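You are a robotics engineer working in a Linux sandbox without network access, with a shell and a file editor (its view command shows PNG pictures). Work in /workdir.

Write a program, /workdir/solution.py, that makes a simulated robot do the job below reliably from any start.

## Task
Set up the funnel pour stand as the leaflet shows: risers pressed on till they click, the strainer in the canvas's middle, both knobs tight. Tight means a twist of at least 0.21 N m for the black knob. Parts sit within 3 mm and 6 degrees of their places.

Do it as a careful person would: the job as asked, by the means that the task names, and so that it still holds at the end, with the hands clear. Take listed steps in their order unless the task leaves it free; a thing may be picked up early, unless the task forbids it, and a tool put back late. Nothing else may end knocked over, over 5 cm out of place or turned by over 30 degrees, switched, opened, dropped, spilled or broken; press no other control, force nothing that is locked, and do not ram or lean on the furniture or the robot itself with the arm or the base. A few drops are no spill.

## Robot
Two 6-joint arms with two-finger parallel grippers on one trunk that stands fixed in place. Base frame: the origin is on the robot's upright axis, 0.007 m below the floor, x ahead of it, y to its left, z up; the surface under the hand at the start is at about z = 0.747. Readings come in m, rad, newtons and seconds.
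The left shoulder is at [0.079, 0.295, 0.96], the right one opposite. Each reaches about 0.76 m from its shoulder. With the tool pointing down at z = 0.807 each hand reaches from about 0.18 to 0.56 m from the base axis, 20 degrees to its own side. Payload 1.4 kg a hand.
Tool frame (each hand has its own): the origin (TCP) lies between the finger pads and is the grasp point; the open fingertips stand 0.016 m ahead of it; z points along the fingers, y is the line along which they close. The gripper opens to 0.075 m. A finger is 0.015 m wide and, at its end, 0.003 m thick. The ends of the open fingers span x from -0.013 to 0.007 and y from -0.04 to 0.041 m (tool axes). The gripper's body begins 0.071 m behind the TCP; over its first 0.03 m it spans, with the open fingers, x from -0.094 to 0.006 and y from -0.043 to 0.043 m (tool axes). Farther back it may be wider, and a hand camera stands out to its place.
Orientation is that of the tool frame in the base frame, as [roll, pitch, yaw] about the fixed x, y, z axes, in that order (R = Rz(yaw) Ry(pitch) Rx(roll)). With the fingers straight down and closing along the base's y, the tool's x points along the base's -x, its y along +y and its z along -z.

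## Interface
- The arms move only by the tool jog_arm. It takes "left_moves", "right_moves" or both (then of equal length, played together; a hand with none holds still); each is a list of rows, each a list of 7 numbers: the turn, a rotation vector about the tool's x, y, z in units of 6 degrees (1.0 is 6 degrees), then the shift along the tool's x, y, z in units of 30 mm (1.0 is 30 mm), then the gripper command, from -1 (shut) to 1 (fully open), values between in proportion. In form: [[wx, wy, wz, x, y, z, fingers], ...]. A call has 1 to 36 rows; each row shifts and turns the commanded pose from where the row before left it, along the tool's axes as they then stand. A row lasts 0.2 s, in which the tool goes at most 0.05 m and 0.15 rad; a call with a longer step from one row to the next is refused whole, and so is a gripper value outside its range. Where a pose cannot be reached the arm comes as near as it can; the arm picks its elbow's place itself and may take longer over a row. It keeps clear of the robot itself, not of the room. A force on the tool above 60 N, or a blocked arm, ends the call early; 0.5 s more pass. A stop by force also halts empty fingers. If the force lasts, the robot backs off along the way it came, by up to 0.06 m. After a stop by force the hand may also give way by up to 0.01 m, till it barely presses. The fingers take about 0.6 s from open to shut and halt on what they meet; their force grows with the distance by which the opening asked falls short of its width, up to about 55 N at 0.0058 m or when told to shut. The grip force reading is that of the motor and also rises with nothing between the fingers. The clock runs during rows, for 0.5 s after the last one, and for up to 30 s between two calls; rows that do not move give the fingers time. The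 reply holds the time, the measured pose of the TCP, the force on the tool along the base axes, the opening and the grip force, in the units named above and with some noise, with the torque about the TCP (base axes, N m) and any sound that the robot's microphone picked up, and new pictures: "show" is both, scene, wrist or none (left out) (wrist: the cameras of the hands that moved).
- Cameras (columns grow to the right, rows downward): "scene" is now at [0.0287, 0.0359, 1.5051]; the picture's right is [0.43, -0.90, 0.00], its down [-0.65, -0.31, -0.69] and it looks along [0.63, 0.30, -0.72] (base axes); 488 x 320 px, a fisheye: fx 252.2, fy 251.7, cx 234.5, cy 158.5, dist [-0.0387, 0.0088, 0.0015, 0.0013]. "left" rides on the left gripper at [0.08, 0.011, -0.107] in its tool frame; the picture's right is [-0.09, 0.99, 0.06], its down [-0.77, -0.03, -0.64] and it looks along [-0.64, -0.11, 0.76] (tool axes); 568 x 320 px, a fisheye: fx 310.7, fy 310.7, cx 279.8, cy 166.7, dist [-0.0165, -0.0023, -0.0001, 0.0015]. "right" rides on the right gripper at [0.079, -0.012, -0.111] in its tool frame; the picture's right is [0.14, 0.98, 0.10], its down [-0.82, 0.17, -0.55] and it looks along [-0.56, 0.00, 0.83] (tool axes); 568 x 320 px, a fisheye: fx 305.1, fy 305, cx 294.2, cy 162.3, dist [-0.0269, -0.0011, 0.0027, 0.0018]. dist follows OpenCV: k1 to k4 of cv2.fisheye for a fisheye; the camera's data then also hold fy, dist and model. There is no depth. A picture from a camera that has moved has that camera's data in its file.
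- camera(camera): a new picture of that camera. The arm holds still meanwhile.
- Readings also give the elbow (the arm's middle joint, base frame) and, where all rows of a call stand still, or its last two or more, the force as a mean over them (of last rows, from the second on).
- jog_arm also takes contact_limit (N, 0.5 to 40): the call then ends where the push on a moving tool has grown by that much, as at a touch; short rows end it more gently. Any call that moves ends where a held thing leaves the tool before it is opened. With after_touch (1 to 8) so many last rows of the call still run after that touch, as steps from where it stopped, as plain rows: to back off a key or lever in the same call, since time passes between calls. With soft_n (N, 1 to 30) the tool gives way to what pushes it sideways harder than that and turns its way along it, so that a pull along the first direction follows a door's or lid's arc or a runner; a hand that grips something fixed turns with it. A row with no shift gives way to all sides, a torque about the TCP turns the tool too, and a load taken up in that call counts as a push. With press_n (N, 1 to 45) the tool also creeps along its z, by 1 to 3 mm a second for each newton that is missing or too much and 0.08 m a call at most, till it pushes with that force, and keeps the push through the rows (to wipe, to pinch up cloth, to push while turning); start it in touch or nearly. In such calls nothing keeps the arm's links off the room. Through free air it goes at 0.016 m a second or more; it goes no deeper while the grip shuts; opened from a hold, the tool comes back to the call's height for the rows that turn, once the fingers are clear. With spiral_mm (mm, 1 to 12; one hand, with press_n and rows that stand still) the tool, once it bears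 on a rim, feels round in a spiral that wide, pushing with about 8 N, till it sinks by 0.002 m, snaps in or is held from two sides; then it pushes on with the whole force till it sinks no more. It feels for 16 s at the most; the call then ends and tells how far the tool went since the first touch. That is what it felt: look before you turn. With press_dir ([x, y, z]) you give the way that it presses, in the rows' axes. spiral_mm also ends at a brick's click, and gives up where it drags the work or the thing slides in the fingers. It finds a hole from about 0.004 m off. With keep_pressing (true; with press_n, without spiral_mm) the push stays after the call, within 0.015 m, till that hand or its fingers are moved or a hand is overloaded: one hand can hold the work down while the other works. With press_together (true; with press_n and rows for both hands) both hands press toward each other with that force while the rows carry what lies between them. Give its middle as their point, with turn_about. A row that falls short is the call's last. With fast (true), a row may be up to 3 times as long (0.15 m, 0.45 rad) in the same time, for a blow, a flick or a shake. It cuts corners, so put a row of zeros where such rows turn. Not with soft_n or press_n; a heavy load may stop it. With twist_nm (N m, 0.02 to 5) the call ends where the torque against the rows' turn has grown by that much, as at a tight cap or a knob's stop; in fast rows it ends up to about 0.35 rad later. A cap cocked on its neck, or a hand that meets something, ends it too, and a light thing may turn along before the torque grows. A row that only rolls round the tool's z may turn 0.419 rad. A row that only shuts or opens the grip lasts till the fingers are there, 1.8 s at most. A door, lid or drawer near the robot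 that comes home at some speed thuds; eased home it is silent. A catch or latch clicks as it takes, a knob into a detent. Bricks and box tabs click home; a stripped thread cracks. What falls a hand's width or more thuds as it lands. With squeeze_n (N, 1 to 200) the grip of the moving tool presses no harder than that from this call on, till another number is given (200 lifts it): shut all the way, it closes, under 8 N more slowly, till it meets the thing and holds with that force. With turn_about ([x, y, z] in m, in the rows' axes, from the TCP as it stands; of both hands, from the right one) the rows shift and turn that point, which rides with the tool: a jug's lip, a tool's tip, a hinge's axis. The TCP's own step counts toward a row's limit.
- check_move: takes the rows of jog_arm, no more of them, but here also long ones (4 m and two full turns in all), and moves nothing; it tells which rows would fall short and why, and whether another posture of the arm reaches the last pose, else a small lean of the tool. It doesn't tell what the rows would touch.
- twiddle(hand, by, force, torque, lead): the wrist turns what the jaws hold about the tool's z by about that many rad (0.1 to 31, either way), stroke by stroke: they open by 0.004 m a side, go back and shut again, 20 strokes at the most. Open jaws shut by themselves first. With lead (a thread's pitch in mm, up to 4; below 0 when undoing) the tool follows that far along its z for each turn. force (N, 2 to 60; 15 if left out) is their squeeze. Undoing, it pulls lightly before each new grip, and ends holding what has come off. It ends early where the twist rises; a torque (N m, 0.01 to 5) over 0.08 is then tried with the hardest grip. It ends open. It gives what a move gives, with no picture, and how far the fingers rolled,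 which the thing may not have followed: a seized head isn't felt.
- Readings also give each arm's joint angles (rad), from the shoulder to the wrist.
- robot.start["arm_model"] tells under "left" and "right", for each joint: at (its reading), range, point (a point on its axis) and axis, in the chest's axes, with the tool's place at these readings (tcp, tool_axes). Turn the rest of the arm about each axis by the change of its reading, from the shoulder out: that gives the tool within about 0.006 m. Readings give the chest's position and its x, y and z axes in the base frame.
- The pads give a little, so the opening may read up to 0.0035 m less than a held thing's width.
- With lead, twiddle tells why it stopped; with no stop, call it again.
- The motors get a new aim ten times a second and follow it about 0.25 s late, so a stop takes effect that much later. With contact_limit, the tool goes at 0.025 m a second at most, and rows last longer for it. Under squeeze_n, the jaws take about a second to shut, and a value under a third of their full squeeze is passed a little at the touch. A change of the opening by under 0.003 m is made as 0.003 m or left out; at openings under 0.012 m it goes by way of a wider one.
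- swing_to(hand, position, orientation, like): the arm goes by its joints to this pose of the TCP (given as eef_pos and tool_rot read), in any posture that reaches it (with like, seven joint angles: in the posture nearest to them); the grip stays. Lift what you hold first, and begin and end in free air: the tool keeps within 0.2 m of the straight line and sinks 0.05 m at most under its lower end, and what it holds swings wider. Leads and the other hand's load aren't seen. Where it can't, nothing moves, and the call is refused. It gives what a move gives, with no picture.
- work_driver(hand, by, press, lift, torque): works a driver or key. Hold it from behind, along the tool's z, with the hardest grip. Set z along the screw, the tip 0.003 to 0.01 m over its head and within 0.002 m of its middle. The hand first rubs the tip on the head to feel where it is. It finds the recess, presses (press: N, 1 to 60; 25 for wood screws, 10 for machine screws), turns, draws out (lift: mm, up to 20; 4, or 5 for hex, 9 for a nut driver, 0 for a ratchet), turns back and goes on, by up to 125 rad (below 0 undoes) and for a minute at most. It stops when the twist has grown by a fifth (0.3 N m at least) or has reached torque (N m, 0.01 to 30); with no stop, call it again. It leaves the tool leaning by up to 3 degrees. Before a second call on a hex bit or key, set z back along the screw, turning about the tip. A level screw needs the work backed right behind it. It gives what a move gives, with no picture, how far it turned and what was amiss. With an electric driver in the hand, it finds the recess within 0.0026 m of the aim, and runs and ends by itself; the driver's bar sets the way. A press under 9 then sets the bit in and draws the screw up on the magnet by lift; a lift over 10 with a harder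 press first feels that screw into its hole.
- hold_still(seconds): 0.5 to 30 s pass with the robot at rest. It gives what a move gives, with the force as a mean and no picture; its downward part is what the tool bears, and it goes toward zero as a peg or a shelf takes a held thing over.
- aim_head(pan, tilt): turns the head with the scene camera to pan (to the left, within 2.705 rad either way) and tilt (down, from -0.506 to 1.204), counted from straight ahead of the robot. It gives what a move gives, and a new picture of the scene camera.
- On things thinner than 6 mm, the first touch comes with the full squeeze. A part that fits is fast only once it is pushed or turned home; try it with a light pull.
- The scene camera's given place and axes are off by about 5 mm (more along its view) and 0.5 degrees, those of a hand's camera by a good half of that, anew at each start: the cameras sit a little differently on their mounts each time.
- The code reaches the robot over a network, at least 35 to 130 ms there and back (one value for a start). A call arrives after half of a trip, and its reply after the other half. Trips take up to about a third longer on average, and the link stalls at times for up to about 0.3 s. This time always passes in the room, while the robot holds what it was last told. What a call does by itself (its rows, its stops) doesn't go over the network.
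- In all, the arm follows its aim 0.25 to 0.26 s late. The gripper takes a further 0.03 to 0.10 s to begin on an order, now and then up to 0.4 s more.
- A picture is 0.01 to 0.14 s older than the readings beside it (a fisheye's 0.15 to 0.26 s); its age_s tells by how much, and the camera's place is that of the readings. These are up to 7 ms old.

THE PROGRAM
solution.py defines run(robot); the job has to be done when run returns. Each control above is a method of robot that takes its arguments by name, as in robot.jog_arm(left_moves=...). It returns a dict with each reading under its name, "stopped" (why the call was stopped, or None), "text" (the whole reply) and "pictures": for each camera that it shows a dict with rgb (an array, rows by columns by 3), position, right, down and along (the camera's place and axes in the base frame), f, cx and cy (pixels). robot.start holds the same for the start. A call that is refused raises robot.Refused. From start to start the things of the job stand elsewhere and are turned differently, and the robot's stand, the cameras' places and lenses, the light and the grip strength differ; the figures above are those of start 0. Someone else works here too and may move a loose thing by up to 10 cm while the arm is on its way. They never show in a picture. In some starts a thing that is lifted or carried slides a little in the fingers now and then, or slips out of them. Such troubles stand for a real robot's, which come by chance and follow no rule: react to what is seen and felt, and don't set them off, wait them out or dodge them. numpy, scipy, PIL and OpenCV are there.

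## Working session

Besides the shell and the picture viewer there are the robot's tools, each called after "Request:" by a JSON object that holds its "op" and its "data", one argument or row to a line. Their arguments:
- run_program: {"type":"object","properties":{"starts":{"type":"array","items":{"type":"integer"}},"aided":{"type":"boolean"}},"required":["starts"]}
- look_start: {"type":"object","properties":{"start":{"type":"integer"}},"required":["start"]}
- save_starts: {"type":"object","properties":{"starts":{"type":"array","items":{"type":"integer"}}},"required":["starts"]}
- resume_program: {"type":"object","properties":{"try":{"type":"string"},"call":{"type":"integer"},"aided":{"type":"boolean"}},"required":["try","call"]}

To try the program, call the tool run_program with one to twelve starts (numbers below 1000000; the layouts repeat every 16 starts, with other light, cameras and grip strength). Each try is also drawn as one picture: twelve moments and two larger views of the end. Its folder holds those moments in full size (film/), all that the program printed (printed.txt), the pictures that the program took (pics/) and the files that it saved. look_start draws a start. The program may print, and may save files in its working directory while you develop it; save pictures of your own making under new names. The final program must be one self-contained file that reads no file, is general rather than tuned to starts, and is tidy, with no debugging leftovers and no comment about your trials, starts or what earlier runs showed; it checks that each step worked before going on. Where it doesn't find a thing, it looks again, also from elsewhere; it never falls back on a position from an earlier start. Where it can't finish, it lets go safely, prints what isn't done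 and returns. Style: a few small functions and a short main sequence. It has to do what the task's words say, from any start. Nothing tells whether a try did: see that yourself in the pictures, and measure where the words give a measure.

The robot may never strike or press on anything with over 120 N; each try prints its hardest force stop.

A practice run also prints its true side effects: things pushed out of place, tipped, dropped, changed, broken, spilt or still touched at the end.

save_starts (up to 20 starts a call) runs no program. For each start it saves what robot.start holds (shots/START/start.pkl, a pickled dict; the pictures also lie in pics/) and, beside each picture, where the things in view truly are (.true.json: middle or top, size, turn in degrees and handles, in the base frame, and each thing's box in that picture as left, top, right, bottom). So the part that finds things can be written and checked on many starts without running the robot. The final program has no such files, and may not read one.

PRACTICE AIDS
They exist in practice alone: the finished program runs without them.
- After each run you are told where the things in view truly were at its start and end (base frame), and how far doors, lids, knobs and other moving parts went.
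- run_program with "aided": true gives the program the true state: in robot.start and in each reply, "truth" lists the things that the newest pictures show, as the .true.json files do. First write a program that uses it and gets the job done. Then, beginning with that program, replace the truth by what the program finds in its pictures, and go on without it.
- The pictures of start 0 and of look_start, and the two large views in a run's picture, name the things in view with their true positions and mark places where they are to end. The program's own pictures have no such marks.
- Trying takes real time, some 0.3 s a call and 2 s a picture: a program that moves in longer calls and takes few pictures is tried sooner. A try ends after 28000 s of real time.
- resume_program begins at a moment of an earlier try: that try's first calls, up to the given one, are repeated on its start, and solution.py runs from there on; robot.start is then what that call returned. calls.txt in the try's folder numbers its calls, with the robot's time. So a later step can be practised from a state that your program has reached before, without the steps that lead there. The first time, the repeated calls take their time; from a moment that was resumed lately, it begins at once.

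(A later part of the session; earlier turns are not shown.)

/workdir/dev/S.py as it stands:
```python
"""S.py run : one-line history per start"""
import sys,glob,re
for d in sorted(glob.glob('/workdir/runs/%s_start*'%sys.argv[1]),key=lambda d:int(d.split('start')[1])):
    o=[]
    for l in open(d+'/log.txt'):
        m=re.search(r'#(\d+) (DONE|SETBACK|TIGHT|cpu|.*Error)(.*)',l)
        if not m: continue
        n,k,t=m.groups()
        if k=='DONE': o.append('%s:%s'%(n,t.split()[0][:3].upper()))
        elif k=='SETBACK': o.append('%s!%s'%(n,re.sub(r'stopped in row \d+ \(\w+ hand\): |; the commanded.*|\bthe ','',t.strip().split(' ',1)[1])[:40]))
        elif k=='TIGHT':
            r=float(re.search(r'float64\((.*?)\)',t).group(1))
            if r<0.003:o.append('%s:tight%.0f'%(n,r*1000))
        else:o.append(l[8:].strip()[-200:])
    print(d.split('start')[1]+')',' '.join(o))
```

Request:
{"op": "run_program", "data": {
  "starts": [0,2,3,5,6,7,9,10,11,12,13,15],
  "aided": true
}}

```text
start 0: the program ran to its end; ended at 3335 s after 1953 calls; force stops 0; side effects: none; picture: runs/052_start0/film.png
truly, at the start (base frame, m): drip pan middle [0.502, 0.194, 0.764], turned -89.0 degrees; primed canvas middle [0.49, 0.463, 0.792], turned 92.0 degrees; pink strainer middle [0.385, -0.297, 0.759], turned 6.0 degrees; square post middle [0.297, 0.467, 0.757], turned 98.0 degrees; square post middle [0.368, 0.439, 0.757], turned 109.0 degrees; oak bridge middle [0.304, 0.207, 0.766], turned 100.0 degrees; purple funnel middle [0.641, -0.045, 0.78], turned 94.0 degrees; white funnel middle [0.32, -0.197, 0.78], turned -167.0 degrees; teal funnel middle [0.494, -0.073, 0.761], turned 157.0 degrees; yellow riser middle [0.426, -0.023,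 0.762], turned 141.0 degrees; yellow riser middle [0.395, -0.203, 0.762], turned 76.0 degrees; yellow riser middle [0.287, -0.062, 0.762], turned -94.0 degrees; yellow riser middle [0.487, -0.209, 0.762], turned -49.0 degrees; black knob middle [0.3, 0.02, 0.755], turned -145.0 degrees; black knob middle [0.346, -0.016, 0.755], turned 168.0 degrees; wooden trestle middle [0.304, 0.207, 0.754], turned -90.0 degrees
truly, at the end (base frame, m): drip pan middle [0.502, 0.194, 0.764], turned -89.0 degrees; primed canvas middle [0.501, 0.193, 0.793], turned 90.0 degrees; pink strainer middle [0.501, 0.193, 0.814], turned -21.0 degrees; square post middle [0.501, 0.318, 0.825], turned -92.0 degrees; square post middle [0.504, 0.069, 0.825], turned -92.0 degrees; oak bridge middle [0.503, 0.194, 0.885], turned -89.0 degrees; purple funnel middle [0.503, 0.249, 0.895], turned 117.0 degrees; white funnel middle [0.503, 0.194, 0.895], turned 14.0 degrees; teal funnel middle [0.504, 0.137, 0.895], turned 33.0 degrees; black knob middle [0.504, 0.069, 0.898], turned 48.0 degrees; black knob middle [0.501, 0.318, 0.898], turned -111.0 degrees; wooden rest middle [0.477, 0.462, 0.772], turned -91.0 degrees; wooden trestle middle [0.304, 0.207, 0.754], turned -90.0 degrees
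The stand is set up.

start 2: the program ran to its end; ended at 1333 s after 728 calls; force stops 0; side effects: rig pan is still touched; picture: runs/052_start2/film.png
truly, at the start (base frame, m): drip pan middle [0.591, 0.04, 0.766], turned 88.0 degrees; primed canvas middle [0.595, 0.316, 0.794], turned 83.0 degrees; pink strainer middle [0.535, -0.452, 0.762], turned 41.0 degrees; square post middle [0.399, 0.198, 0.759], turned 81.0 degrees; square post middle [0.538, 0.314, 0.759], turned 81.0 degrees; oak bridge middle [0.416, -0.071, 0.768], turned 76.0 degrees; purple funnel middle [0.41, -0.302, 0.782], turned 19.0 degrees; white funnel middle [0.723, -0.312, 0.782], turned -8.0 degrees; teal funnel middle [0.341, -0.282, 0.782], turned -96.0 degrees; yellow riser middle [0.504, -0.305, 0.764], turned 62.0 degrees; yellow riser middle [0.7, -0.214, 0.764], turned -128.0 degrees; yellow riser middle [0.499, -0.378, 0.764], turned -177.0 degrees; yellow riser middle [0.405, -0.43, 0.764], turned -156.0 degrees; black knob middle [0.518, -0.212, 0.757], turned -149.0 degrees; black knob middle [0.325, -0.182, 0.757], turned -24.0 degrees; wooden trestle middle [0.43, -0.064, 0.756], turned -96.0 degrees
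truly, at the end (base frame, m): primed canvas middle [0.595, 0.316, 0.794], turned 83.0 degrees; pink strainer middle [0.535, -0.452, 0.762], turned 41.0 degrees; square post middle [0.399, 0.198, 0.759], turned 81.0 degrees; square post middle [0.538, 0.314, 0.759], turned 81.0 degrees; oak bridge middle [0.409, -0.086, 0.763], turned 93.0 degrees; purple funnel middle [0.41, -0.302, 0.782], turned 19.0 degrees; white funnel middle [0.723, -0.312, 0.782], turned -8.0 degrees; teal funnel middle [0.341, -0.282, 0.782], turned -96.0 degrees; yellow riser middle [0.495, -0.378, 0.769], turned 40.0 degrees; yellow riser middle [0.7, -0.214, 0.764], turned -128.0 degrees; yellow riser middle [0.394, -0.415, 0.769], turned -130.0 degrees; black knob middle [0.518, -0.212, 0.757], turned -149.0 degrees; black knob middle [0.314, -0.209, 0.757], turned -2.0 degrees
Not finished: the riser isn't in its place. Not in place: canvas, bridge, strainer, purple funnel, teal funnel, riser, riser, riser, riser, post, post, white funnel, knob, knob.

start 3: the program did not end by itself; ended at 700 s after 363 calls; force stops 0; side effects: rig riser0 is still touched; picture: runs/052_start3/film.png
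truly, at the start (base frame, m): drip pan middle [0.42, 0.065, 0.758], turned -91.0 degrees; primed canvas middle [0.39, 0.366, 0.786], turned 74.0 degrees; pink strainer middle [0.333, -0.188, 0.753], turned 27.0 degrees; square post middle [0.276, 0.373, 0.751], turned 85.0 degrees; square post middle [0.326, 0.339, 0.751], turned 93.0 degrees; oak bridge middle [0.27, 0.049, 0.76], turned 90.0 degrees; purple funnel middle [0.353, -0.327, 0.774], turned 63.0 degrees; white funnel middle [0.393, -0.221, 0.755], turned 117.0 degrees; teal funnel middle [0.287, -0.41, 0.774], turned -154.0 degrees; yellow riser middle [0.264, -0.163, 0.756], turned 139.0 degrees; yellow riser middle [0.547, -0.182, 0.756], turned -159.0 degrees; yellow riser middle [0.264, -0.326, 0.756], turned -143.0 degrees; yellow riser middle [0.439, -0.393, 0.756], turned -80.0 degrees; black knob middle [0.238, -0.245, 0.749], turned 111.0 degrees; black knob middle [0.6, -0.343, 0.749], turned 137.0 degrees; wooden trestle middle [0.27, 0.049, 0.748], turned -90.0 degrees
truly, at the end (base frame, m): drip pan middle [0.42, 0.065, 0.758], turned -91.0 degrees; primed canvas middle [0.39, 0.366, 0.786], turned 74.0 degrees; pink strainer middle [0.333, -0.188, 0.753], turned 27.0 degrees; square post middle [0.276, 0.373, 0.751], turned 85.0 degrees; square post middle [0.326, 0.339, 0.751], turned 93.0 degrees; oak bridge middle [0.27, 0.049, 0.76], turned 90.0 degrees; purple funnel middle [0.353, -0.327, 0.774], turned 63.0 degrees; white funnel middle [0.393, -0.221, 0.755], turned 117.0 degrees; teal funnel middle [0.287, -0.41, 0.774], turned -154.0 degrees; yellow riser middle [0.268, -0.162, 0.796], turned 177.0 degrees; yellow riser middle [0.461, 0.022, 0.768], turned -175.0 degrees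; yellow riser middle [0.264, -0.326, 0.756], turned -143.0 degrees; yellow riser middle [0.462, 0.106, 0.768], turned -132.0 degrees; black knob middle [0.238, -0.245, 0.749], turned 111.0 degrees; black knob middle [0.6, -0.343, 0.749], turned 137.0 degrees; funnel stand middle [0.47, -0.226, 0.759], turned -56.0 degrees
truly, parts that move: white box lid flap turns from 90 (shut) to 0 (open) degrees: 0 at the start, 0 to 0 on the way, 0 at the end

start 5: the program did not end by itself; ended at 656 s after 349 calls; force stops 0; side effects: rig riser1 is still touched; picture: runs/052_start5/film.png
truly, at the start (base frame, m): drip pan middle [0.45, 0.048, 0.752], turned -83.0 degrees; primed canvas middle [0.511, 0.386, 0.78], turned 164.0 degrees; pink strainer middle [0.346, -0.363, 0.748], turned -39.0 degrees; square post middle [0.224, 0.36, 0.745], turned 76.0 degrees; square post middle [0.348, 0.323, 0.745], turned 47.0 degrees; oak bridge middle [0.276, 0.05, 0.754], turned 94.0 degrees; purple funnel middle [0.252, -0.397, 0.768], turned -138.0 degrees; white funnel middle [0.224, -0.216, 0.768], turned 18.0 degrees; teal funnel middle [0.581, -0.231, 0.768], turned 170.0 degrees; yellow riser middle [0.332, -0.298, 0.75], turned 49.0 degrees; yellow riser middle [0.204, -0.013, 0.75], turned 64.0 degrees; yellow riser middle [0.203, -0.306, 0.75], turned -150.0 degrees; yellow riser middle [0.331, -0.167, 0.75], turned 153.0 degrees; black knob middle [0.257, -0.141, 0.743], turned -47.0 degrees; black knob middle [0.193, -0.105, 0.743], turned 54.0 degrees; wooden trestle middle [0.273, 0.068, 0.742], turned -91.0 degrees
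truly, at the end (base frame, m): drip pan middle [0.45, 0.048, 0.752], turned -83.0 degrees; primed canvas middle [0.511, 0.386, 0.78], turned 164.0 degrees; pink strainer middle [0.346, -0.363, 0.748], turned -39.0 degrees; square post middle [0.224, 0.36, 0.745], turned 76.0 degrees; square post middle [0.348, 0.323, 0.745], turned 47.0 degrees; oak bridge middle [0.276, 0.05, 0.754], turned 94.0 degrees; purple funnel middle [0.252, -0.397, 0.768], turned -138.0 degrees; white funnel middle [0.224, -0.216, 0.768], turned 18.0 degrees; teal funnel middle [0.581, -0.231, 0.768], turned 170.0 degrees; yellow riser middle [0.487, 0.095, 0.763], turned 58.0 degrees; yellow riser middle [0.419, -0.319, 0.788], turned -150.0 degrees; yellow riser middle [0.203, -0.306, 0.75], turned -150.0 degrees; yellow riser middle [0.497, 0.012, 0.763], turned -177.0 degrees; black knob middle [0.257, -0.141, 0.743], turned -47.0 degrees; black knob middle [0.193, -0.105, 0.743], turned 54.0 degrees; funnel stand middle [0.493, -0.237, 0.753], turned -60.0 degrees
truly, parts that move: white box lid flap turns from 90 (shut) to 0 (open) degrees: 0 at the start, 0 to 0 on the way, 0 at the end

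start 6: the program ran to its end; ended at 2857 s after 1675 calls; force stops 0; side effects: none; picture: runs/052_start6/film.png
truly, at the start (base frame, m): drip pan middle [0.497, 0.251, 0.755], turned -73.0 degrees; primed canvas middle [0.429, 0.474, 0.783], turned 162.0 degrees; pink strainer middle [0.337, 0.159, 0.751], turned 151.0 degrees; square post middle [0.255, 0.431, 0.748], turned 124.0 degrees; square post middle [0.327, 0.46, 0.748], turned 106.0 degrees; oak bridge middle [0.242, 0.217, 0.757], turned 96.0 degrees; purple funnel middle [0.432, -0.133, 0.771], turned 145.0 degrees; white funnel middle [0.303, -0.143, 0.771], turned 90.0 degrees; teal funnel middle [0.319, 0.26, 0.771], turned -114.0 degrees; yellow riser middle [0.499, -0.251, 0.753], turned -39.0 degrees; yellow riser middle [0.269, 0.014, 0.753], turned -21.0 degrees; yellow riser middle [0.345, -0.058, 0.753], turned 179.0 degrees; yellow riser middle [0.645, -0.116, 0.753], turned 125.0 degrees; black knob middle [0.346, -0.214, 0.746], turned 57.0 degrees; black knob middle [0.627, -0.218, 0.746], turned 22.0 degrees; wooden trestle middle [0.23, 0.219, 0.745], turned -82.0 degrees
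truly, at the end (base frame, m): drip pan middle [0.497, 0.251, 0.755], turned -73.0 degrees; primed canvas middle [0.498, 0.251, 0.785], turned 106.0 degrees; pink strainer middle [0.498, 0.251, 0.806], turned 34.0 degrees; square post middle [0.461, 0.371, 0.817], turned -73.0 degrees; square post middle [0.534, 0.132, 0.817], turned 15.0 degrees; oak bridge middle [0.497, 0.251, 0.876], turned -73.0 degrees; purple funnel middle [0.432, -0.133, 0.771], turned 145.0 degrees; white funnel middle [0.303, -0.143, 0.771], turned 90.0 degrees; teal funnel middle [0.319, 0.26, 0.771], turned -114.0 degrees; black knob middle [0.534, 0.132, 0.889], turned -99.0 degrees; black knob middle [0.627, -0.218, 0.746], turned 22.0 degrees; wooden rest middle [0.426, 0.461, 0.763], turned -90.0 degrees; wooden trestle middle [0.23, 0.219, 0.745], turned -82.0 degrees
Not finished: a knob doesn't get tight. Not in place: purple funnel, teal funnel, white funnel, knob, knob.

start 7: the program ran to its end; ended at 1334 s after 750 calls; force stops 0; side effects: none; picture: runs/052_start7/film.png
truly, at the start (base frame, m): drip pan middle [0.558, -0.061, 0.757], turned -79.0 degrees; primed canvas middle [0.666, 0.205, 0.785], turned 89.0 degrees; pink strainer middle [0.35, -0.337, 0.753], turned -108.0 degrees; square post middle [0.418, 0.196, 0.75], turned 93.0 degrees; square post middle [0.531, 0.243, 0.75], turned 71.0 degrees; oak bridge middle [0.373, -0.093, 0.759], turned 96.0 degrees; purple funnel middle [0.516, -0.508, 0.773], turned -156.0 degrees; white funnel middle [0.726, -0.514, 0.773], turned 167.0 degrees; teal funnel middle [0.513, -0.421, 0.773], turned 135.0 degrees; yellow riser middle [0.485, -0.35, 0.755], turned 63.0 degrees; yellow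 riser middle [0.418, -0.521, 0.755], turned -104.0 degrees; yellow riser middle [0.69, -0.257, 0.755], turned 108.0 degrees; yellow riser middle [0.44, -0.25, 0.755], turned -90.0 degrees; black knob middle [0.762, -0.432, 0.748], turned -148.0 degrees; black knob middle [0.426, -0.336, 0.748], turned -18.0 degrees
truly, at the end (base frame, m): drip pan middle [0.558, -0.061, 0.757], turned -79.0 degrees; primed canvas middle [0.556, -0.055, 0.8], turned 98.0 degrees; pink strainer middle [0.373, -0.395, 0.753], turned -108.0 degrees; square post middle [0.418, 0.196, 0.75], turned 93.0 degrees; square post middle [0.531, 0.243, 0.75], turned 71.0 degrees; oak bridge middle [0.373, -0.093, 0.759], turned 96.0 degrees; purple funnel middle [0.516, -0.508, 0.773], turned -156.0 degrees; white funnel middle [0.726, -0.514, 0.773], turned 167.0 degrees; teal funnel middle [0.513, -0.421, 0.773], turned 135.0 degrees; yellow riser middle [0.525, -0.11, 0.768], turned 19.0 degrees; yellow riser middle [0.509, -0.027, 0.768], turned 158.0 degrees; black knob middle [0.762, -0.432, 0.748], turned -148.0 degrees; black knob middle [0.426, -0.336, 0.748], turned -18.0 degrees
truly, parts that move: white box right lid wing turns from 90 (shut) to 0 (open) degrees: 0 at the start, 0 to 0 on the way, 0 at the end
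Not finished: the canvas isn't in its place. Not in place: canvas, bridge, strainer, purple funnel, teal funnel, post, post, white funnel, knob, knob.

start 9: the program did not end by itself; ended at 204 s after 81 calls; force stops 0; side effects: none; picture: runs/052_start9/film.png
truly, at the start (base frame, m): drip pan middle [0.556, 0.032, 0.762], turned -74.0 degrees; primed canvas middle [0.593, 0.34, 0.79], turned -156.0 degrees; pink strainer middle [0.401, -0.441, 0.758], turned -81.0 degrees; square post middle [0.463, 0.3, 0.755], turned 87.0 degrees; square post middle [0.395, 0.299, 0.755], turned 106.0 degrees; oak bridge middle [0.347, 0.065, 0.764], turned 103.0 degrees; purple funnel middle [0.358, -0.301, 0.778], turned -23.0 degrees; white funnel middle [0.509, -0.437, 0.778], turned 74.0 degrees; teal funnel middle [0.362, -0.221, 0.778], turned -125.0 degrees; yellow riser middle [0.35, -0.408, 0.76], turned -69.0 degrees; yellow riser middle [0.675, -0.198, 0.76], turned -55.0 degrees; yellow riser middle [0.512, -0.226, 0.76], turned -175.0 degrees; yellow riser middle [0.434, -0.305, 0.76], turned -136.0 degrees; black knob middle [0.682, -0.4, 0.753], turned 32.0 degrees; black knob middle [0.392, -0.132, 0.753], turned -111.0 degrees; wooden trestle middle [0.368, 0.067, 0.752], turned -65.0 degrees
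truly, at the end (base frame, m): drip pan middle [0.556, 0.032, 0.762], turned -74.0 degrees; primed canvas middle [0.593, 0.34, 0.79], turned -156.0 degrees; pink strainer middle [0.401, -0.441, 0.758], turned -81.0 degrees; square post middle [0.463, 0.3, 0.755], turned 87.0 degrees; square post middle [0.395, 0.299, 0.755], turned 106.0 degrees; oak bridge middle [0.347, 0.065, 0.764], turned 103.0 degrees; purple funnel middle [0.358, -0.301, 0.778], turned -23.0 degrees; white funnel middle [0.509, -0.437, 0.778], turned 74.0 degrees; teal funnel middle [0.362, -0.221, 0.778], turned -125.0 degrees; yellow riser middle [0.35, -0.408, 0.76], turned -69.0 degrees; yellow riser middle [0.675, -0.198, 0.76], turned -55.0 degrees; yellow riser middle [0.512, -0.226, 0.76], turned -175.0 degrees; yellow riser middle [0.434, -0.305, 0.76], turned -136.0 degrees; black knob middle [0.682, -0.4, 0.753], turned 32.0 degrees; black knob middle [0.392, -0.132, 0.753], turned -111.0 degrees; funnel stand middle [0.61, -0.257, 0.763], turned -76.0 degrees
truly, parts that move: white box lid flap turns from 90 (shut) to 0 (open) degrees: 0 at the start, 0 to 0 on the way, 0 at the end

start 10: the program ran to its end; ended at 3904 s after 2179 calls; force stops 0; side effects: none; picture: runs/052_start10/film.png
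truly, at the start (base frame, m): drip pan middle [0.562, 0.045, 0.763], turned -77.0 degrees; primed canvas middle [0.524, 0.308, 0.791], turned 154.0 degrees; pink strainer middle [0.361, -0.388, 0.759], turned 162.0 degrees; square post middle [0.293, 0.295, 0.756], turned 88.0 degrees; square post middle [0.372, 0.342, 0.756], turned 78.0 degrees; oak bridge middle [0.34, 0.035, 0.765], turned 102.0 degrees; purple funnel middle [0.467, -0.296, 0.779], turned 180.0 degrees; white funnel middle [0.479, -0.376, 0.779], turned -49.0 degrees; teal funnel middle [0.704, -0.355, 0.779], turned 154.0 degrees; yellow riser middle [0.67, -0.213, 0.761], turned 55.0 degrees; yellow riser middle [0.351, -0.223, 0.761], turned -176.0 degrees; yellow riser middle [0.458, -0.206, 0.761], turned -100.0 degrees; yellow riser middle [0.412, -0.24, 0.761], turned 44.0 degrees; black knob middle [0.533, -0.382, 0.754], turned -92.0 degrees; black knob middle [0.775, -0.248, 0.754], turned 174.0 degrees; wooden trestle middle [0.328, 0.023, 0.753], turned -93.0 degrees
truly, at the end (base frame, m): drip pan middle [0.563, 0.044, 0.763], turned -77.0 degrees; primed canvas middle [0.563, 0.044, 0.793], turned 102.0 degrees; pink strainer middle [0.563, 0.045, 0.814], turned -71.0 degrees; square post middle [0.535, 0.166, 0.825], turned -80.0 degrees; square post middle [0.592, -0.078, 0.825], turned -79.0 degrees; oak bridge middle [0.562, 0.045, 0.884], turned 103.0 degrees; purple funnel middle [0.55, 0.098, 0.894], turned -61.0 degrees; white funnel middle [0.562, 0.045, 0.894], turned 80.0 degrees; teal funnel middle [0.575, -0.009, 0.894], turned -147.0 degrees; black knob middle [0.592, -0.078, 0.897], turned -118.0 degrees; black knob middle [0.535, 0.166, 0.897], turned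 -1.0 degrees; wooden trestle middle [0.327, 0.025, 0.753], turned -93.0 degrees; wooden rest middle [0.518, 0.296, 0.771], turned -89.0 degrees; leaflet middle [0.816, 0.104, 0.879], turned -87.0 degrees
truly, parts that move: white box lid flap turns from 90 (shut) to 0 (open) degrees: 0 at the start, 0 to 0 on the way, 0 at the end; white box right lid wing turns from 90 (shut) to 0 (open) degrees: 0 at the start, 0 to 0 on the way, 0 at the end
TimeoutError: cap

start 11: the program ran to its end; ended at 3080 s after 1699 calls; force stops 0; side effects: none; picture: runs/052_start11/film.png
truly, at the start (base frame, m): drip pan middle [0.4, 0.108, 0.748], turned -87.0 degrees; primed canvas middle [0.421, 0.383, 0.776], turned -73.0 degrees; pink strainer middle [0.608, -0.076, 0.744], turned 9.0 degrees; square post middle [0.271, 0.455, 0.741], turned 95.0 degrees; square post middle [0.339, 0.372, 0.741], turned 67.0 degrees; oak bridge middle [0.249, 0.152, 0.75], turned 96.0 degrees; purple funnel middle [0.684, -0.239, 0.764], turned 61.0 degrees; white funnel middle [0.597, -0.271, 0.764], turned 69.0 degrees; teal funnel middle [0.391, -0.309, 0.764], turned 156.0 degrees; yellow riser middle [0.227, -0.249, 0.746], turned 167.0 degrees; yellow riser middle [0.354, -0.215, 0.746], turned -54.0 degrees; yellow riser middle [0.3, -0.267, 0.746], turned -93.0 degrees; yellow riser middle [0.578, -0.141, 0.746], turned 125.0 degrees; black knob middle [0.375, -0.124, 0.739], turned 169.0 degrees; black knob middle [0.265, -0.145, 0.739], turned -38.0 degrees; funnel stand middle [0.466, -0.174, 0.749], turned -117.0 degrees
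truly, at the end (base frame, m): drip pan middle [0.4, 0.108, 0.748], turned -87.0 degrees; primed canvas middle [0.4, 0.109, 0.778], turned -87.0 degrees; pink strainer middle [0.358, -0.015, 0.752], turned 56.0 degrees; square post middle [0.406, -0.017, 0.81], turned 93.0 degrees; square post middle [0.441, 0.045, 0.796], turned 77.0 degrees; oak bridge middle [0.249, 0.152, 0.75], turned 96.0 degrees; purple funnel middle [0.684, -0.239, 0.764], turned 61.0 degrees; white funnel middle [0.64, -0.29, 0.746], turned 67.0 degrees; teal funnel middle [0.391, -0.309, 0.764], turned 156.0 degrees; black knob middle [0.375, -0.124, 0.739], turned 169.0 degrees; black knob middle [0.265, -0.145, 0.739], turned -38.0 degrees; wooden rest middle [0.425, 0.382, 0.756], turned -73.0 degrees
Not finished: the post isn't in its place. Not in place: bridge, purple funnel, teal funnel, post, white funnel, knob, knob.

start 12: the program ran to its end; ended at 1492 s after 885 calls; force stops 0; side effects: rig pan on the floor; rig funnel purple on the floor; rig funnel white on the floor; rig block was pushed out of place; picture: runs/052_start12/film.png
truly, at the start (base frame, m): drip pan middle [0.555, -0.07, 0.765], turned -90.0 degrees; primed canvas middle [0.568, 0.187, 0.793], turned 110.0 degrees; pink strainer middle [0.723, -0.341, 0.76], turned -39.0 degrees; square post middle [0.401, 0.225, 0.758], turned 85.0 degrees; square post middle [0.463, 0.251, 0.758], turned 97.0 degrees; oak bridge middle [0.389, -0.007, 0.767], turned -98.0 degrees; purple funnel middle [0.498, -0.511, 0.781], turned 8.0 degrees; white funnel middle [0.307, -0.472, 0.781], turned 80.0 degrees; teal funnel middle [0.308, -0.154, 0.781], turned 167.0 degrees; yellow riser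 middle [0.311, -0.222, 0.763], turned -10.0 degrees; yellow riser middle [0.378, -0.285, 0.763], turned -85.0 degrees; yellow riser middle [0.474, -0.365, 0.763], turned -48.0 degrees; yellow riser middle [0.64, -0.519, 0.763], turned -57.0 degrees; black knob middle [0.466, -0.281, 0.756], turned -63.0 degrees; black knob middle [0.311, -0.371, 0.756], turned 144.0 degrees; wooden trestle middle [0.407, -0.005, 0.755], turned -86.0 degrees
truly, at the end (base frame, m): drip pan middle [-0.255, -0.92, 0.025], turned 103.0 degrees; primed canvas middle [0.568, 0.187, 0.793], turned 110.0 degrees; pink strainer middle [0.723, -0.341, 0.76], turned -39.0 degrees; square post middle [0.401, 0.225, 0.758], turned 85.0 degrees; square post middle [0.463, 0.251, 0.758], turned 97.0 degrees; oak bridge middle [0.382, -0.007, 0.767], turned -103.0 degrees; white funnel middle [-0.162, -0.758, 0.023], turned -18.0 degrees; teal funnel middle [0.308, -0.154, 0.781], turned 167.0 degrees; yellow riser middle [0.308, -0.507, 0.763], turned -39.0 degrees; yellow riser middle [0.438, -0.494, 0.765], turned -135.0 degrees; yellow riser middle [0.49, -0.094, 0.767], turned 34.0 degrees; yellow riser middle [0.64, -0.519, 0.763], turned -57.0 degrees; black knob middle [0.452, -0.401, 0.756], turned -65.0 degrees; black knob middle [0.311, -0.371, 0.756], turned 144.0 degrees
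truly, parts that move: white box lid flap turns from 90 (shut) to 0 (open) degrees: 0 at the start, 0 to 0 on the way, 0 at the end; white box right lid wing turns from 90 (shut) to 0 (open) degrees: 0 at the start, 0 to 0 on the way, 0 at the end
Not finished: the riser isn't in its place. Not in place: canvas, bridge, strainer, purple funnel, teal funnel, riser, riser, riser, riser, post, post, white funnel, knob, knob.

start 13: the program did not end by itself; ended at 691 s after 391 calls; force stops 0; side effects: none; picture: runs/052_start13/film.png
truly, at the start (base frame, m): drip pan middle [0.454, 0.026, 0.753], turned 90.0 degrees; primed canvas middle [0.447, 0.299, 0.781], turned 157.0 degrees; pink strainer middle [0.417, -0.364, 0.748], turned -3.0 degrees; square post middle [0.235, 0.307, 0.746], turned 90.0 degrees; square post middle [0.324, 0.354, 0.746], turned 51.0 degrees; oak bridge middle [0.282, 0.082, 0.755], turned 82.0 degrees; purple funnel middle [0.234, -0.371, 0.769], turned -70.0 degrees; white funnel middle [0.282, -0.45, 0.769], turned -6.0 degrees; teal funnel middle [0.588, -0.267, 0.769], turned 159.0 degrees; yellow riser middle [0.381, -0.259, 0.751], turned 99.0 degrees; yellow riser middle [0.231, -0.295, 0.751], turned 11.0 degrees; yellow riser middle [0.605, -0.168, 0.751], turned -114.0 degrees; yellow riser middle [0.249, -0.199, 0.751], turned 29.0 degrees; black knob middle [0.287, -0.364, 0.744], turned -8.0 degrees; black knob middle [0.296, -0.178, 0.744], turned 123.0 degrees; wooden rest middle [0.456, 0.304, 0.761], turned -106.0 degrees
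truly, at the end (base frame, m): drip pan middle [0.454, 0.026, 0.753], turned 90.0 degrees; primed canvas middle [0.447, 0.299, 0.781], turned 157.0 degrees; pink strainer middle [0.417, -0.364, 0.748], turned -3.0 degrees; square post middle [0.235, 0.307, 0.746], turned 90.0 degrees; square post middle [0.324, 0.354, 0.746], turned 51.0 degrees; oak bridge middle [0.282, 0.082, 0.755], turned 82.0 degrees; purple funnel middle [0.234, -0.371, 0.769], turned -70.0 degrees; white funnel middle [0.282, -0.45, 0.769], turned -6.0 degrees; teal funnel middle [0.588, -0.267, 0.769], turned 159.0 degrees; yellow riser middle [0.496, 0.068, 0.763], turned -175.0 degrees; yellow riser middle [0.412, 0.069, 0.763], turned 156.0 degrees; yellow riser middle [0.605, -0.168, 0.751], turned -114.0 degrees; yellow riser middle [0.495, -0.016, 0.763], turned 51.0 degrees; black knob middle [0.287, -0.364, 0.744], turned -8.0 degrees; black knob middle [0.296, -0.178, 0.744], turned 123.0 degrees; funnel stand middle [0.5, -0.261, 0.754], turned -82.0 degrees
truly, parts that move: white box lid flap turns from 90 (shut) to 0 (open) degrees: 0 at the start, 0 to 0 on the way, 0 at the end

start 15: the program ran to its end; ended at 3174 s after 1736 calls; force stops 0; side effects: none; picture: runs/052_start15/film.png
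truly, at the start (base frame, m): drip pan middle [0.47, 0.082, 0.76], turned -97.0 degrees; primed canvas middle [0.441, 0.348, 0.788], turned -98.0 degrees; pink strainer middle [0.633, -0.049, 0.756], turned -64.0 degrees; square post middle [0.259, 0.31, 0.753], turned 86.0 degrees; square post middle [0.305, 0.296, 0.753], turned 95.0 degrees; oak bridge middle [0.296, 0.061, 0.762], turned 83.0 degrees; purple funnel middle [0.607, -0.219, 0.776], turned -94.0 degrees; white funnel middle [0.498, -0.13, 0.776], turned -71.0 degrees; teal funnel middle [0.555, -0.403, 0.776], turned -118.0 degrees; yellow riser middle [0.433, -0.154, 0.758], turned -157.0 degrees; yellow riser middle [0.27, -0.382, 0.758], turned -130.0 degrees; yellow riser middle [0.645, -0.334, 0.758], turned 93.0 degrees; yellow riser middle [0.442, -0.335, 0.758], turned -156.0 degrees; black knob middle [0.355, -0.256, 0.751], turned -59.0 degrees; black knob middle [0.36, -0.327, 0.751], turned -3.0 degrees; wooden trestle middle [0.282, 0.061, 0.75], turned -90.0 degrees
truly, at the end (base frame, m): drip pan middle [0.468, 0.08, 0.76], turned -96.0 degrees; primed canvas middle [0.469, 0.081, 0.79], turned 174.0 degrees; pink strainer middle [0.469, 0.081, 0.811], turned 20.0 degrees; square post middle [0.456, -0.044, 0.822], turned -8.0 degrees; square post middle [0.481, 0.205, 0.822], turned -97.0 degrees; oak bridge middle [0.469, 0.08, 0.881], turned 84.0 degrees; purple funnel middle [0.475, 0.134, 0.891], turned 159.0 degrees; white funnel middle [0.468, 0.079, 0.891], turned -64.0 degrees; teal funnel middle [0.464, 0.023, 0.891], turned -80.0 degrees; black knob middle [0.481, 0.205, 0.894], turned -172.0 degrees; black knob middle [0.456, -0.044, 0.894], turned 32.0 degrees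; wooden rest middle [0.442, 0.333, 0.768], turned -39.0 degrees; white box lid flap middle [0.314, 0.832, 0.744], turned to 0.0 degrees (shut 90.0, open 0.0)
truly, parts that move: white box lid flap turns from 90 (shut) to 0 (open) degrees: 0 at the start, 0 to 0 on the way, 0 at the end
The stand is set up.
```

```bash
cd /workdir; python3 dev/S.py 052; cat /tmp/sim_all.txt
```

```text
0) 336:RIS 429:RIS 537:RIS 730:RIS 774:CAN 859:STR 1051:POS 1212:POS 1274:BRI 1528:KNO 1726:KNO 1851:PUR 1899:WHI 1951:TEA 1953 cpu 241.651
2) 251!arm was blocked 292!arm was blocked 401!arm was blocked 440!arm was blocked 476:tight-10 494!stand isn't where it was seen 559!stand isn't where it was seen 676!stand isn't where it was seen 700!stand isn't where it was seen 728 cpu 146.443
Traceback (most recent call last):
  File "/workdir/dev/sim.py", line 1, in <module>
    exec(open('/workdir/dev/simbase.py').read())
    ~~~~^^^^^^^^^^^^^^^^^^^^^^^^^^^^^^^^^^^^^^^^
  File "<string>", line 4, in <module>
  File "<string>", line 7, in scenes
_pickle.UnpicklingError: pickle data was truncated
8: ri:R12R3/15 ri:R21R15R7/23 ri:R12R0/0 ri:R14R8R0/0 ca:R40/60 st:R0/23 po:R4/45 po:L4/50 br:R2/18 kn:R1/23 kn:R6/38 pu:R3/30 wh:R1/37 te:R1/30 43s
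9: ri:R31L25L17/38 ri:R20R14L6/23 ri:R18R11R4/15 ri:R25R8L0/0 ca:L40/60 st:R5/38 po:L24R17/50 po:L9L3/45 br:L2/25 kn:R7/38 kn:R11L1/15 pu:R8L1/37 wh:R9/45 te:R9/45 226s
10: ri:R28L17/38 ri:R20L7/23 ri:R13R4/15 ri:R17R8L0/0 ca:R40/65 st:R5/38 po:L24R15/50 po:L3/65 br:L2/25 kn:R15R6/38 kn:PFAIL[ 0.78 -0.25] pu:R8L1/45 wh:R10/45 te:R9/45 30s
11: ri:R14R8L0/0 ri:R8L0/0 ri:R14R8R0/0 ri:R10L0/0 ca:L42/56 st:R2/30 po:L18R10R4/45 po:L2/65 br:R2/23 kn:R0/8 kn:L0/8 pu:R6/38 wh:R2/30 te:R1/23 50s
12: ri:R15R7/23 ri:R24R11/30 ri:R8R0/0 ri:R28R10R2/8 ca:L40/61 st:PR13R1/30 po:R3/50 po:L6/70 br:R2/25 kn:R1/23 kn:R12/45 pu:R3/45 wh:R3/37 te:R2/30 46s
xargs: python3: terminated by signal 9Traceback (most recent call last):
  File "/workdir/dev/S.py", line 5, in <module>
    for l in open(d+'/log.txt'):
             ~~~~^^^^^^^^^^^^^^
FileNotFoundError: [Errno 2] No such file or directory: '/workdir/runs/052_start3/log.txt'
```

```bash
cd /workdir && sed -i "s|    o=\[\]|    o=[]\n    if not glob.glob(d+'/log.txt'): continue|" dev/S.py && python3 dev/S.py 052; free -m; ls -la runs/052_start0/log.pkl; cat runs/052_start3/printed.txt | tail -3; tail -2 runs/052_start3/calls.txt; df -h /workdir | tail -1; du -sh runs
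```

```text
0) 336:RIS 429:RIS 537:RIS 730:RIS 774:CAN 859:STR 1051:POS 1212:POS 1274:BRI 1528:KNO 1726:KNO 1851:PUR 1899:WHI 1951:TEA 1953 cpu 241.651
2) 251!arm was blocked 292!arm was blocked 401!arm was blocked 440!arm was blocked 476:tight-10 494!stand isn't where it was seen 559!stand isn't where it was seen 676!stand isn't where it was seen 700!stand isn't where it was seen 728 cpu 146.443
6) 220:RIS 360:RIS 492!riser doesn't click 529!riser doesn't click 612:RIS 765:RIS 849:CAN 894:STR 1015:POS 1115:POS 1279:BRI 1675 cpu 207.848
7) 171:RIS 260:RIS 341:RIS 459:RIS 645!canvas isn't where it was seen 690!canvas isn't where it was seen 708!canvas isn't where it was seen 726!canvas isn't where it was seen 744!canvas isn't where it was seen 750 cpu 128.555
10) 80:tight-2 183:RIS 194!riser isn't where it was seen 285:RIS 296!riser isn't where it was seen 396:RIS 510:RIS 598:CAN 644:STR 803:POS 867:POS 929:BRI 1488:KNO 1904:KNO 1993:PUR 2015!funnel fingers missed white funnel 2100:WHI 2122!funnel fingers missed teal funnel in run / line 1615, in run / line 1595, in install / line 1341, in is_seated / line 895, in look_at / line 876, in use / line 737, in travel / line 690, in relax / line 1642, in call TimeoutError: cap 2180 cpu 218.541
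11) 225:RIS 304:RIS 431:RIS 509:RIS 553:CAN 606:STR 629!held thing left tool 737!post isn't to be found 883:POS 989!post isn't to be found 1085!post isn't to be found 1191!post isn't to be found 1287!post isn't to be found 1394!post isn't to be found 1490!post isn't to be found 1597!post isn't to be found 1693!post isn't to be found 1699 cpu 292.528
12) 206!arm was blocked 293!stand isn't where it was seen 486!fingers missed riser 550!stand isn't where it was seen 691!riser isn't where it was seen 743!riser isn't to be found 855!stand isn't where it was seen 867!no hand can bring riser to its place 885 cpu 244.702
15) 178:RIS 183:tight-1 200:tight2 260:RIS 348:RIS 488:RIS 535:CAN 603:STR 704:POS 724:tight-22 825:POS 899:BRI 1174:KNO 1508:KNO 1521!funnel fingers missed purple funnel 1606:PUR 1606:tight2 1657:WHI 1672!funnel fingers missed teal funnel 1734:TEA 1736 cpu 191.095
               total        used        free      shared  buff/cache   available
Mem:            3984         366        3391          13         460        3618
Swap:              0           0           0
-rw-r--r-- 1 agent agent 163182873 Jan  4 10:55 runs/052_start0/log.pkl
362 699.7 s jog_arm
363 699.8 s camera
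/dev/vda        252G  8.0G   74G  10% /
6.4G	runs
```

```bash
cd /workdir && cat dev/R.sh dev/show.py dev/rd.py; dev/R.sh 052/12 185 215 "trim|review" 260; echo; dev/R.sh 052/2 235 256 "trim|review" 260
```

```text
#!/bin/bash
# R.sh run/start from to [exclude-regex] [width]
awk -v a=$2 -v b=$3 '{n=substr($2,2)+0} n>=a && n<=b' /workdir/runs/${1/\//_start}/log.txt | grep -vE "${4:-trim|review}" | cut -c8- | tr -s ' ' | sed 's/array//g; s/\[ /[/g; s/; the commanded pose is now the measured one//' | cut -c1-${5:-190}
"""show.py cols scale crop run:call[,call] ...   (draws the things as believed at the next look if '+' follows)"""
exec(open('/workdir/dev/vz.py').read())
import sys
KINDS = dict([k[:2] for k in KIT])
ims=[];sc=float(sys.argv[2]);crop=int(sys.argv[3])
for a in sys.argv[4:]:
    run,calls=a.split(':');run=run.replace('/','_start');V={v.i:v for v in looks(run,only=[int(c.rstrip('-')) for c in calls.split(',')])}
    for c in calls.split(','):
        v=V[int(c.rstrip('-'))];items=[] if c[-1]=='-' else [(PAN_DETAIL if n=='drip pan' else KINDS[n].shape,p) for n,p in v.e.get('after',v.e['things']) if p is not None and n in KINDS]
        ims.append(lab(draw(v,items,sc,(apply(v.e['tool'],.025*Z),crop) if crop else None),f'{run} #{c}'))
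grid(ims,int(sys.argv[1]))
exec(open('/workdir/dev/vz.py').read())
import sys
np.set_printoptions(precision=1,suppress=True,linewidth=200)
L=pickle.load(open('/workdir/runs/%s/log.pkl'%sys.argv[1].replace('/','_start'),'rb'));h=sys.argv[2];a,b=map(int,sys.argv[3:5])
for e in L:
    r=e['r']
    if a<=e['i']<=b and h+'_eef_pos' in r:
        T=[(np.array(t['centre'])*1000,t['yaw'],t['tilt']) for t in r.get('truth') or [] if len(sys.argv)>5 and sys.argv[5] in t['name'] and norm(np.array(t['centre'])-r[h+'_eef_pos'])<.1]
        print(e['i'],e['n'][:5],'t%.1f'%r['clock'],np.array(r[h+'_eef_pos'])*1000,'F',np.array(r[h+'_wrist_force']),'M',r[h+'_moment'],'w',r[h+'_gripper_width'],r[h+'_gripper_force'],*T[:1])
#200 felt [0. 0. 0.] [-0.3 0. -0.2 -23.3 15.4 1.6] TRUE [-42. 42. 9.5] tilt 2 yaw -88 ERR [0. 0.5 -1.2]
#201 push 6 [-0.3 0. -0.6 -25.6 14.3 1.6]
#202 push 12 [0.5 -1.6 -2.9 -31.5 11.4 1.5]
#203 push 20 [2.2 -5.1 -8.6 -45.5 4.6 1.3]
#204 push 28 [3.3 -7.2 -14. -54.7 0.1 1.2]
#205 > jog_arm heard: snap | stops so far: 1 | stopped in row 4 (right hand): the arm was blocked
#206 > swing_to stops so far: 1
#206 SETBACK riser stopped in row 4 (right hand): the arm was blocked
#207 > swing_to stops so far: 1
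#208 > jog_arm stops so far: 1
#209 > swing_to stops so far: 1
#210 > jog_arm stops so far: 1
#211 > jog_arm heard: thud, thud, thud, thud | stops so far: 1
#212 > swing_to stops so far: 1
#213 > jog_arm heard: pop, thud | stops so far: 1
#214 > swing_to stops so far: 1
#215 > aim_head stops so far: 1

#245 felt [0. 0. 0.] [-0.3 -0.2 0.2 27.3 1.2 -0.3] TRUE [42.5 -42.5 9.5] tilt 1 yaw -169 ERR [-0.8 -0.2 -0.8]
#246 push 6 [-0.2 0.1 -0.3 28.4 0.8 -0.3]
#247 push 12 [0.4 2. -3.2 36.8 -1.4 0.8]
#248 push 20 [1.4 6.2 -8.5 54.2 -5.4 0.2]
#249 push 28 [1.9 8.6 -12.8 62.9 -6.9 -0.6]
#250 > jog_arm stops so far: 1 | stopped in row 4 (left hand): the arm was blocked
#251 > swing_to stops so far: 1
#251 SETBACK riser stopped in row 4 (left hand): the arm was blocked
#252 > swing_to stops so far: 1
#253 > jog_arm stops so far: 1
#254 > swing_to stops so far: 1
#255 > jog_arm stops so far: 1
#256 > jog_arm stops so far: 1
```

```bash
cd /workdir && python3 dev/rd.py 052/12 right 199 214 ; python3 dev/rd.py 052/2 left 244 256; grep -h "push\|snap" runs/052_start{0,6,7,10,11,15}/log.txt | grep -v trim | cut -c8-70 | tr -s ' ' | awk '/push/{last=$0} /snap/{print last " | " $1}' | head -40
```

```text
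199 jog_a t386.4 [596.6 -26.  788.4] F [-7.4 -2.3  3.4] M [-0.15, 0.07, -0.1] w 0.0287 55.9
200 jog_a t387.7 [596.7 -26.3 787.8] F [-16.8  -5.8   5.2] M [-0.08, -0.04, -0.07] w 0.0287 55.8
201 jog_a t389.3 [595.5 -24.6 787.4] F [9.4 4.8 8.1] M [-0.12, 0.12, -0.02] w 0.0287 55.8
202 jog_a t390.7 [594.1 -26.4 784.6] F [ 2.6  1.5 10.3] M [-0.01, -0.03, -0.03] w 0.0287 55.6
203 jog_a t392.0 [591.  -27.7 778.8] F [ 6.1  2.8 18.6] M [0.0, -0.04, -0.01] w 0.0287 55.6
204 jog_a t393.4 [589.  -28.2 773.3] F [ 3.3  2.1 24.1] M [-0.06, -0.13, -0.06] w 0.0287 55.7
205 jog_a t395.3 [591.5 -26.8 780.5] F [-12.4  -6.9   1.5] M [0.0, -0.13, 0.0] w 0.0287 55.8
206 swing t396.1 [595.8 -24.7 788. ] F [8.7 4.4 2.2] M [-0.15, -0.03, -0.04] w 0.0287 55.6
207 swing t396.8 [595.5 -24.6 788.3] F [-2.5  0.2  1.3] M [-0.08, -0.14, -0.05] w 0.0287 56.3
208 jog_a t398.8 [582.6 -31.6 792.4] F [-12.3  -5.4 -12.2] M [0.04, -0.6, 0.06] w 0.0287 56.0
209 swing t399.6 [582.2 -31.8 792.3] F [-11.   -5.2 -10.9] M [0.02, -0.52, 0.07] w 0.0287 55.9
210 jog_a t401.4 [581.6 -31.7 792.5] F [-10.7  -5.1 -12. ] M [-0.02, -0.5, 0.08] w 0.0287 55.9
211 jog_a t407.8 [ 172.3 -560.8  978.3] F [  5.5  -8.4 -12.9] M [-0.61, -0.49, 0.06] w 0.0286 55.3
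212 swing t408.6 [ 179.7 -572.9  966.9] F [  1.   -0.7 -12.3] M [-0.44, -0.37, -0.02] w 0.0286 55.6
213 jog_a t414.8 [ 174.1 -559.6  968.4] F [ 0.5 -0.6 -3.5] M [-0.11, -0.03, -0.01] w 0.0286 55.4
214 swing t415.6 [ 174.1 -559.6  968.4] F [ 0.8  0.  -4.1] M [-0.07, -0.08, -0.01] w 0.0286 55.2
244 jog_a t509.3 [635.6  75.2 788.6] F [-1.5  1.1  4. ] M [0.03, 0.11, -0.07] w 0.0285 57.9
245 jog_a t510.7 [635.6  74.9 788.3] F [-12.5   5.3   5.3] M [0.07, 0.16, -0.08] w 0.0285 57.8
246 jog_a t512.1 [634.3  74.3 787.2] F [-0.2  0.6  6.8] M [0.0, 0.04, 0.01] w 0.0285 58.2
247 jog_a t513.5 [632.4  74.5 784.2] F [ 6.8 -2.4 11.4] M [-0.01, 0.04, -0.01] w 0.0285 57.6
248 jog_a t514.9 [629.1  76.3 778.7] F [ 7.9 -2.8 18.2] M [0.07, 0.12, 0.03] w 0.0285 57.6
249 jog_a t516.2 [627.4  75.8 774.6] F [ 8.1 -3.3 24.8] M [0.04, 0.1, -0.02] w 0.0285 58.1
250 jog_a t518.1 [627.2  77.3 777.1] F [-11.3   4.3   0.8] M [0.0, -0.07, -0.02] w 0.0285 57.5
251 swing t519.0 [634.4  74.7 788.6] F [11.5 -4.6  4. ] M [0.07, 0.17, -0.04] w 0.0285 58.2
252 swing t519.7 [634.5  74.8 788.6] F [11.6 -4.5  3.4] M [0.04, 0.16, 0.03] w 0.0285 58.2
253 jog_a t521.7 [634.5  74.9 788.6] F [11.  -4.6  3.7] M [0.03, 0.13, -0.01] w 0.0285 58.2
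254 swing t522.5 [634.5  75.3 789.1] F [-4.7  1.   2.4] M [0.06, 0.06, 0.06] w 0.0285 57.9
255 jog_a t524.5 [637.2  74.9 822. ] F [-2.2  0.4 -4.9] M [-0.01, -0.09, 0.02] w 0.0285 57.9
256 jog_a t531.3 [636.2  75.1 821.8] F [-2.3  1.2 -4.5] M [-0.01, -0.09, -0.01] w 0.0285 58.0
#424 push 12 [ -0.5 -0.7 -0.2 -11.9 6.8 -2.8] | #425
#532 push 28 [ -0.5 -3.3 -3.2 -27. 2.6 0.5] | #533
#725 push 20 [-0.1 -0.1 -0.5 -5.5 6.1 -0.3] | #726
#215 push 36 [ -1.7 -6.2 -8.6 -30.1 10.7 5.8] | #216
#355 push 36 [ -0.9 -6.2 -8.8 -37.1 14. -0.4] | #356
#607 push 36 [ -1.4 -4. -6.7 -35.3 11.3 7.5] | #608
#760 push 28 [ 0.5 -1.1 -0.6 -37.2 -1.1 3.1] | #761
#166 push 6 [ 0.1 -1.5 -0.3 -16.7 2.2 1. ] | #167
#167 push 12 [ 0.9 -3. -2. -21.2 -1.9 1.9] | #256
#336 push 6 [ 0.2 0.3 0.6 -0.8 -17.4 -2.2] | #337
#454 push 6 [ 0.3 -0.3 0.8 -0.6 -19.5 -3.4] | #455
#178 push 20 [ -3.4 -3.8 -6.2 -24.1 37.2 1.1] | #179
#179 push 28 [ -6.8 -7.9 -16.8 -42.1 52.4 0.9] | #278
#391 push 36 [ -0.2 -10.1 -15.5 -71.7 -23.7 -1.6] | #392
#505 push 28 [ -1.9 -3.6 -4.4 -24.7 19.6 1.1] | #506
#220 push 12 [ -0.2 -0.1 0.1 -15.1 20.5 1.4] | #221
#299 push 20 [ 0. -0.8 -0.4 -16.9 -1.8 2.2] | #300
#426 push 12 [ 0.9 -0.6 -1.5 -2.4 -24.5 0.1] | #427
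#504 push 28 [ 0.6 -1. -0.8 -4.5 9.2 0.9] | #505
#173 push 36 [ -2.5 -8.1 -12.4 -44.8 19.4 -6.8] | #174
#255 push 36 [ -1.8 -7.4 -12.4 -45.2 2.1 0.8] | #256
#343 push 36 [ -0.9 -6. -8.8 -38.3 -12.8 0.1] | #344
#483 push 36 [ 6.4 -4.1 -9.8 -22.1 -61.4 1. ] | #484
```

```bash
cd /workdir && dev/R.sh 052/12 150 200 "trim|review|anchor|side|cross" 260 | tail -12; dev/R.sh 052/2 200 300 "trim|review|anchor|side|cross|swing_to|jog_arm stops so far: [0-9]*$" 260 | tail -32
```

```text
#164 gripped 0.030 0.029
#166 hold 0.571 [-1.4 0.1 0.5 4.6 -20.5 -2.2]
#166 plan riser take [0. inf] put [9.2 17.1] total 9.246 spot 0 arm 0 grip 39 0.000 [-0.1 -0.4 -0.9] [0.4 0.2 -0.9] [0.6 -0. 0.8]
#166 SNAP holding riser
#168 watch 80 0 7.422 7.422
#172 hold 0.617 [0.2 0. 0.4 0.3 43.5 0.3]
#172 line [-1.5 -9. 33.5 -48.3 -30.7 5.4]
#177 hold 0.616 [0.3 -0.1 -0.2 0.5 6. 0.1]
#177 line [2.4 3.2 14.4 -3.1 0.3 -1.4]
#183 hold 0.591 [0. 0. -0.3 -1.7 -0.4 1.3]
#183 line [-0.7 -0.1 21.3 -6.1 23.2 3.7]
#200 felt [0. 0. 0.] [-0.3 0. -0.2 -23.3 15.4 1.6] TRUE [-42. 42. 9.5] tilt 2 yaw -88 ERR [0. 0.5 -1.2]
#219 SNAP holding riser
#221 watch 80 0 7.456 7.456
#225 hold 0.591 [-0.4 -0. 1. -1.3 12.5 0.7]
#225 line [2.3 2. 35.1 9. -3.4 4.3]
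#234 hold 0.589 [-0. -0. 0.2 1.8 9.5 -1.4]
#234 line [0.9 0.3 19.7 15.9 0.4 1.9]
#245 felt [0. 0. 0.] [-0.3 -0.2 0.2 27.3 1.2 -0.3] TRUE [42.5 -42.5 9.5] tilt 1 yaw -169 ERR [-0.8 -0.2 -0.8]
#246 push 6 [-0.2 0.1 -0.3 28.4 0.8 -0.3]
#247 push 12 [0.4 2. -3.2 36.8 -1.4 0.8]
#248 push 20 [1.4 6.2 -8.5 54.2 -5.4 0.2]
#249 push 28 [1.9 8.6 -12.8 62.9 -6.9 -0.6]
#250 > jog_arm stops so far: 1 | stopped in row 4 (left hand): the arm was blocked
#251 SETBACK riser stopped in row 4 (left hand): the arm was blocked
#260 > aim_head stops so far: 1
#261 > aim_head stops so far: 1
#261 survey drip pan 0.537 [0.6 0. 0.8] [0. -0. 1.]
#262 hold 0.554 [1. -0.2 -1.2 6.4 2.8 -3.9]
#262 plan riser take [inf 0.] put [inf 12.3] total 12.343 spot 0 arm 1 grip 39 0.000 [-0. -0. -1.] [0.5 -0.2 -0.9] [0.6 0.1 0.8]
#262 SNAP holding riser
#264 watch 80 0 7.483 7.483
#268 hold 0.578 [-0.6 0. 0.6 0.8 5.5 -0.7]
#268 line [-3.4 -6. 47.1 -26.6 10. -4.6]
#271 hold 0.590 [0. -0.1 -0. 1.2 7.1 -1.1]
#271 line [0.4 1.6 16.1 17.7 -7.4 -2. ]
#286 felt [0. 0. 0.] [-0.6 -2.1 1.2 27.2 -10.8 1.8] TRUE [41.5 -42.6 9.5] tilt 0 yaw -169 ERR [-0.3 -2. 0.2]
#287 push 6 [0.3 0.5 -2.2 34.4 -13.3 2. ]
#288 push 12 [0.3 0.8 -2.3 40. -15. 2.4]
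#289 push 20 [0.8 3.7 -6. 51.3 -16.4 1. ]
#290 push 28 [1.8 8.1 -11.7 66.9 -18.7 2.8]
#291 > jog_arm stops so far: 2 | stopped in row 4 (left hand): the arm was blocked
#292 SETBACK riser stopped in row 4 (left hand): the arm was blocked
#299 hold 0.584 [0.4 0.1 -0.5 -2.1 4.2 1.3]
```

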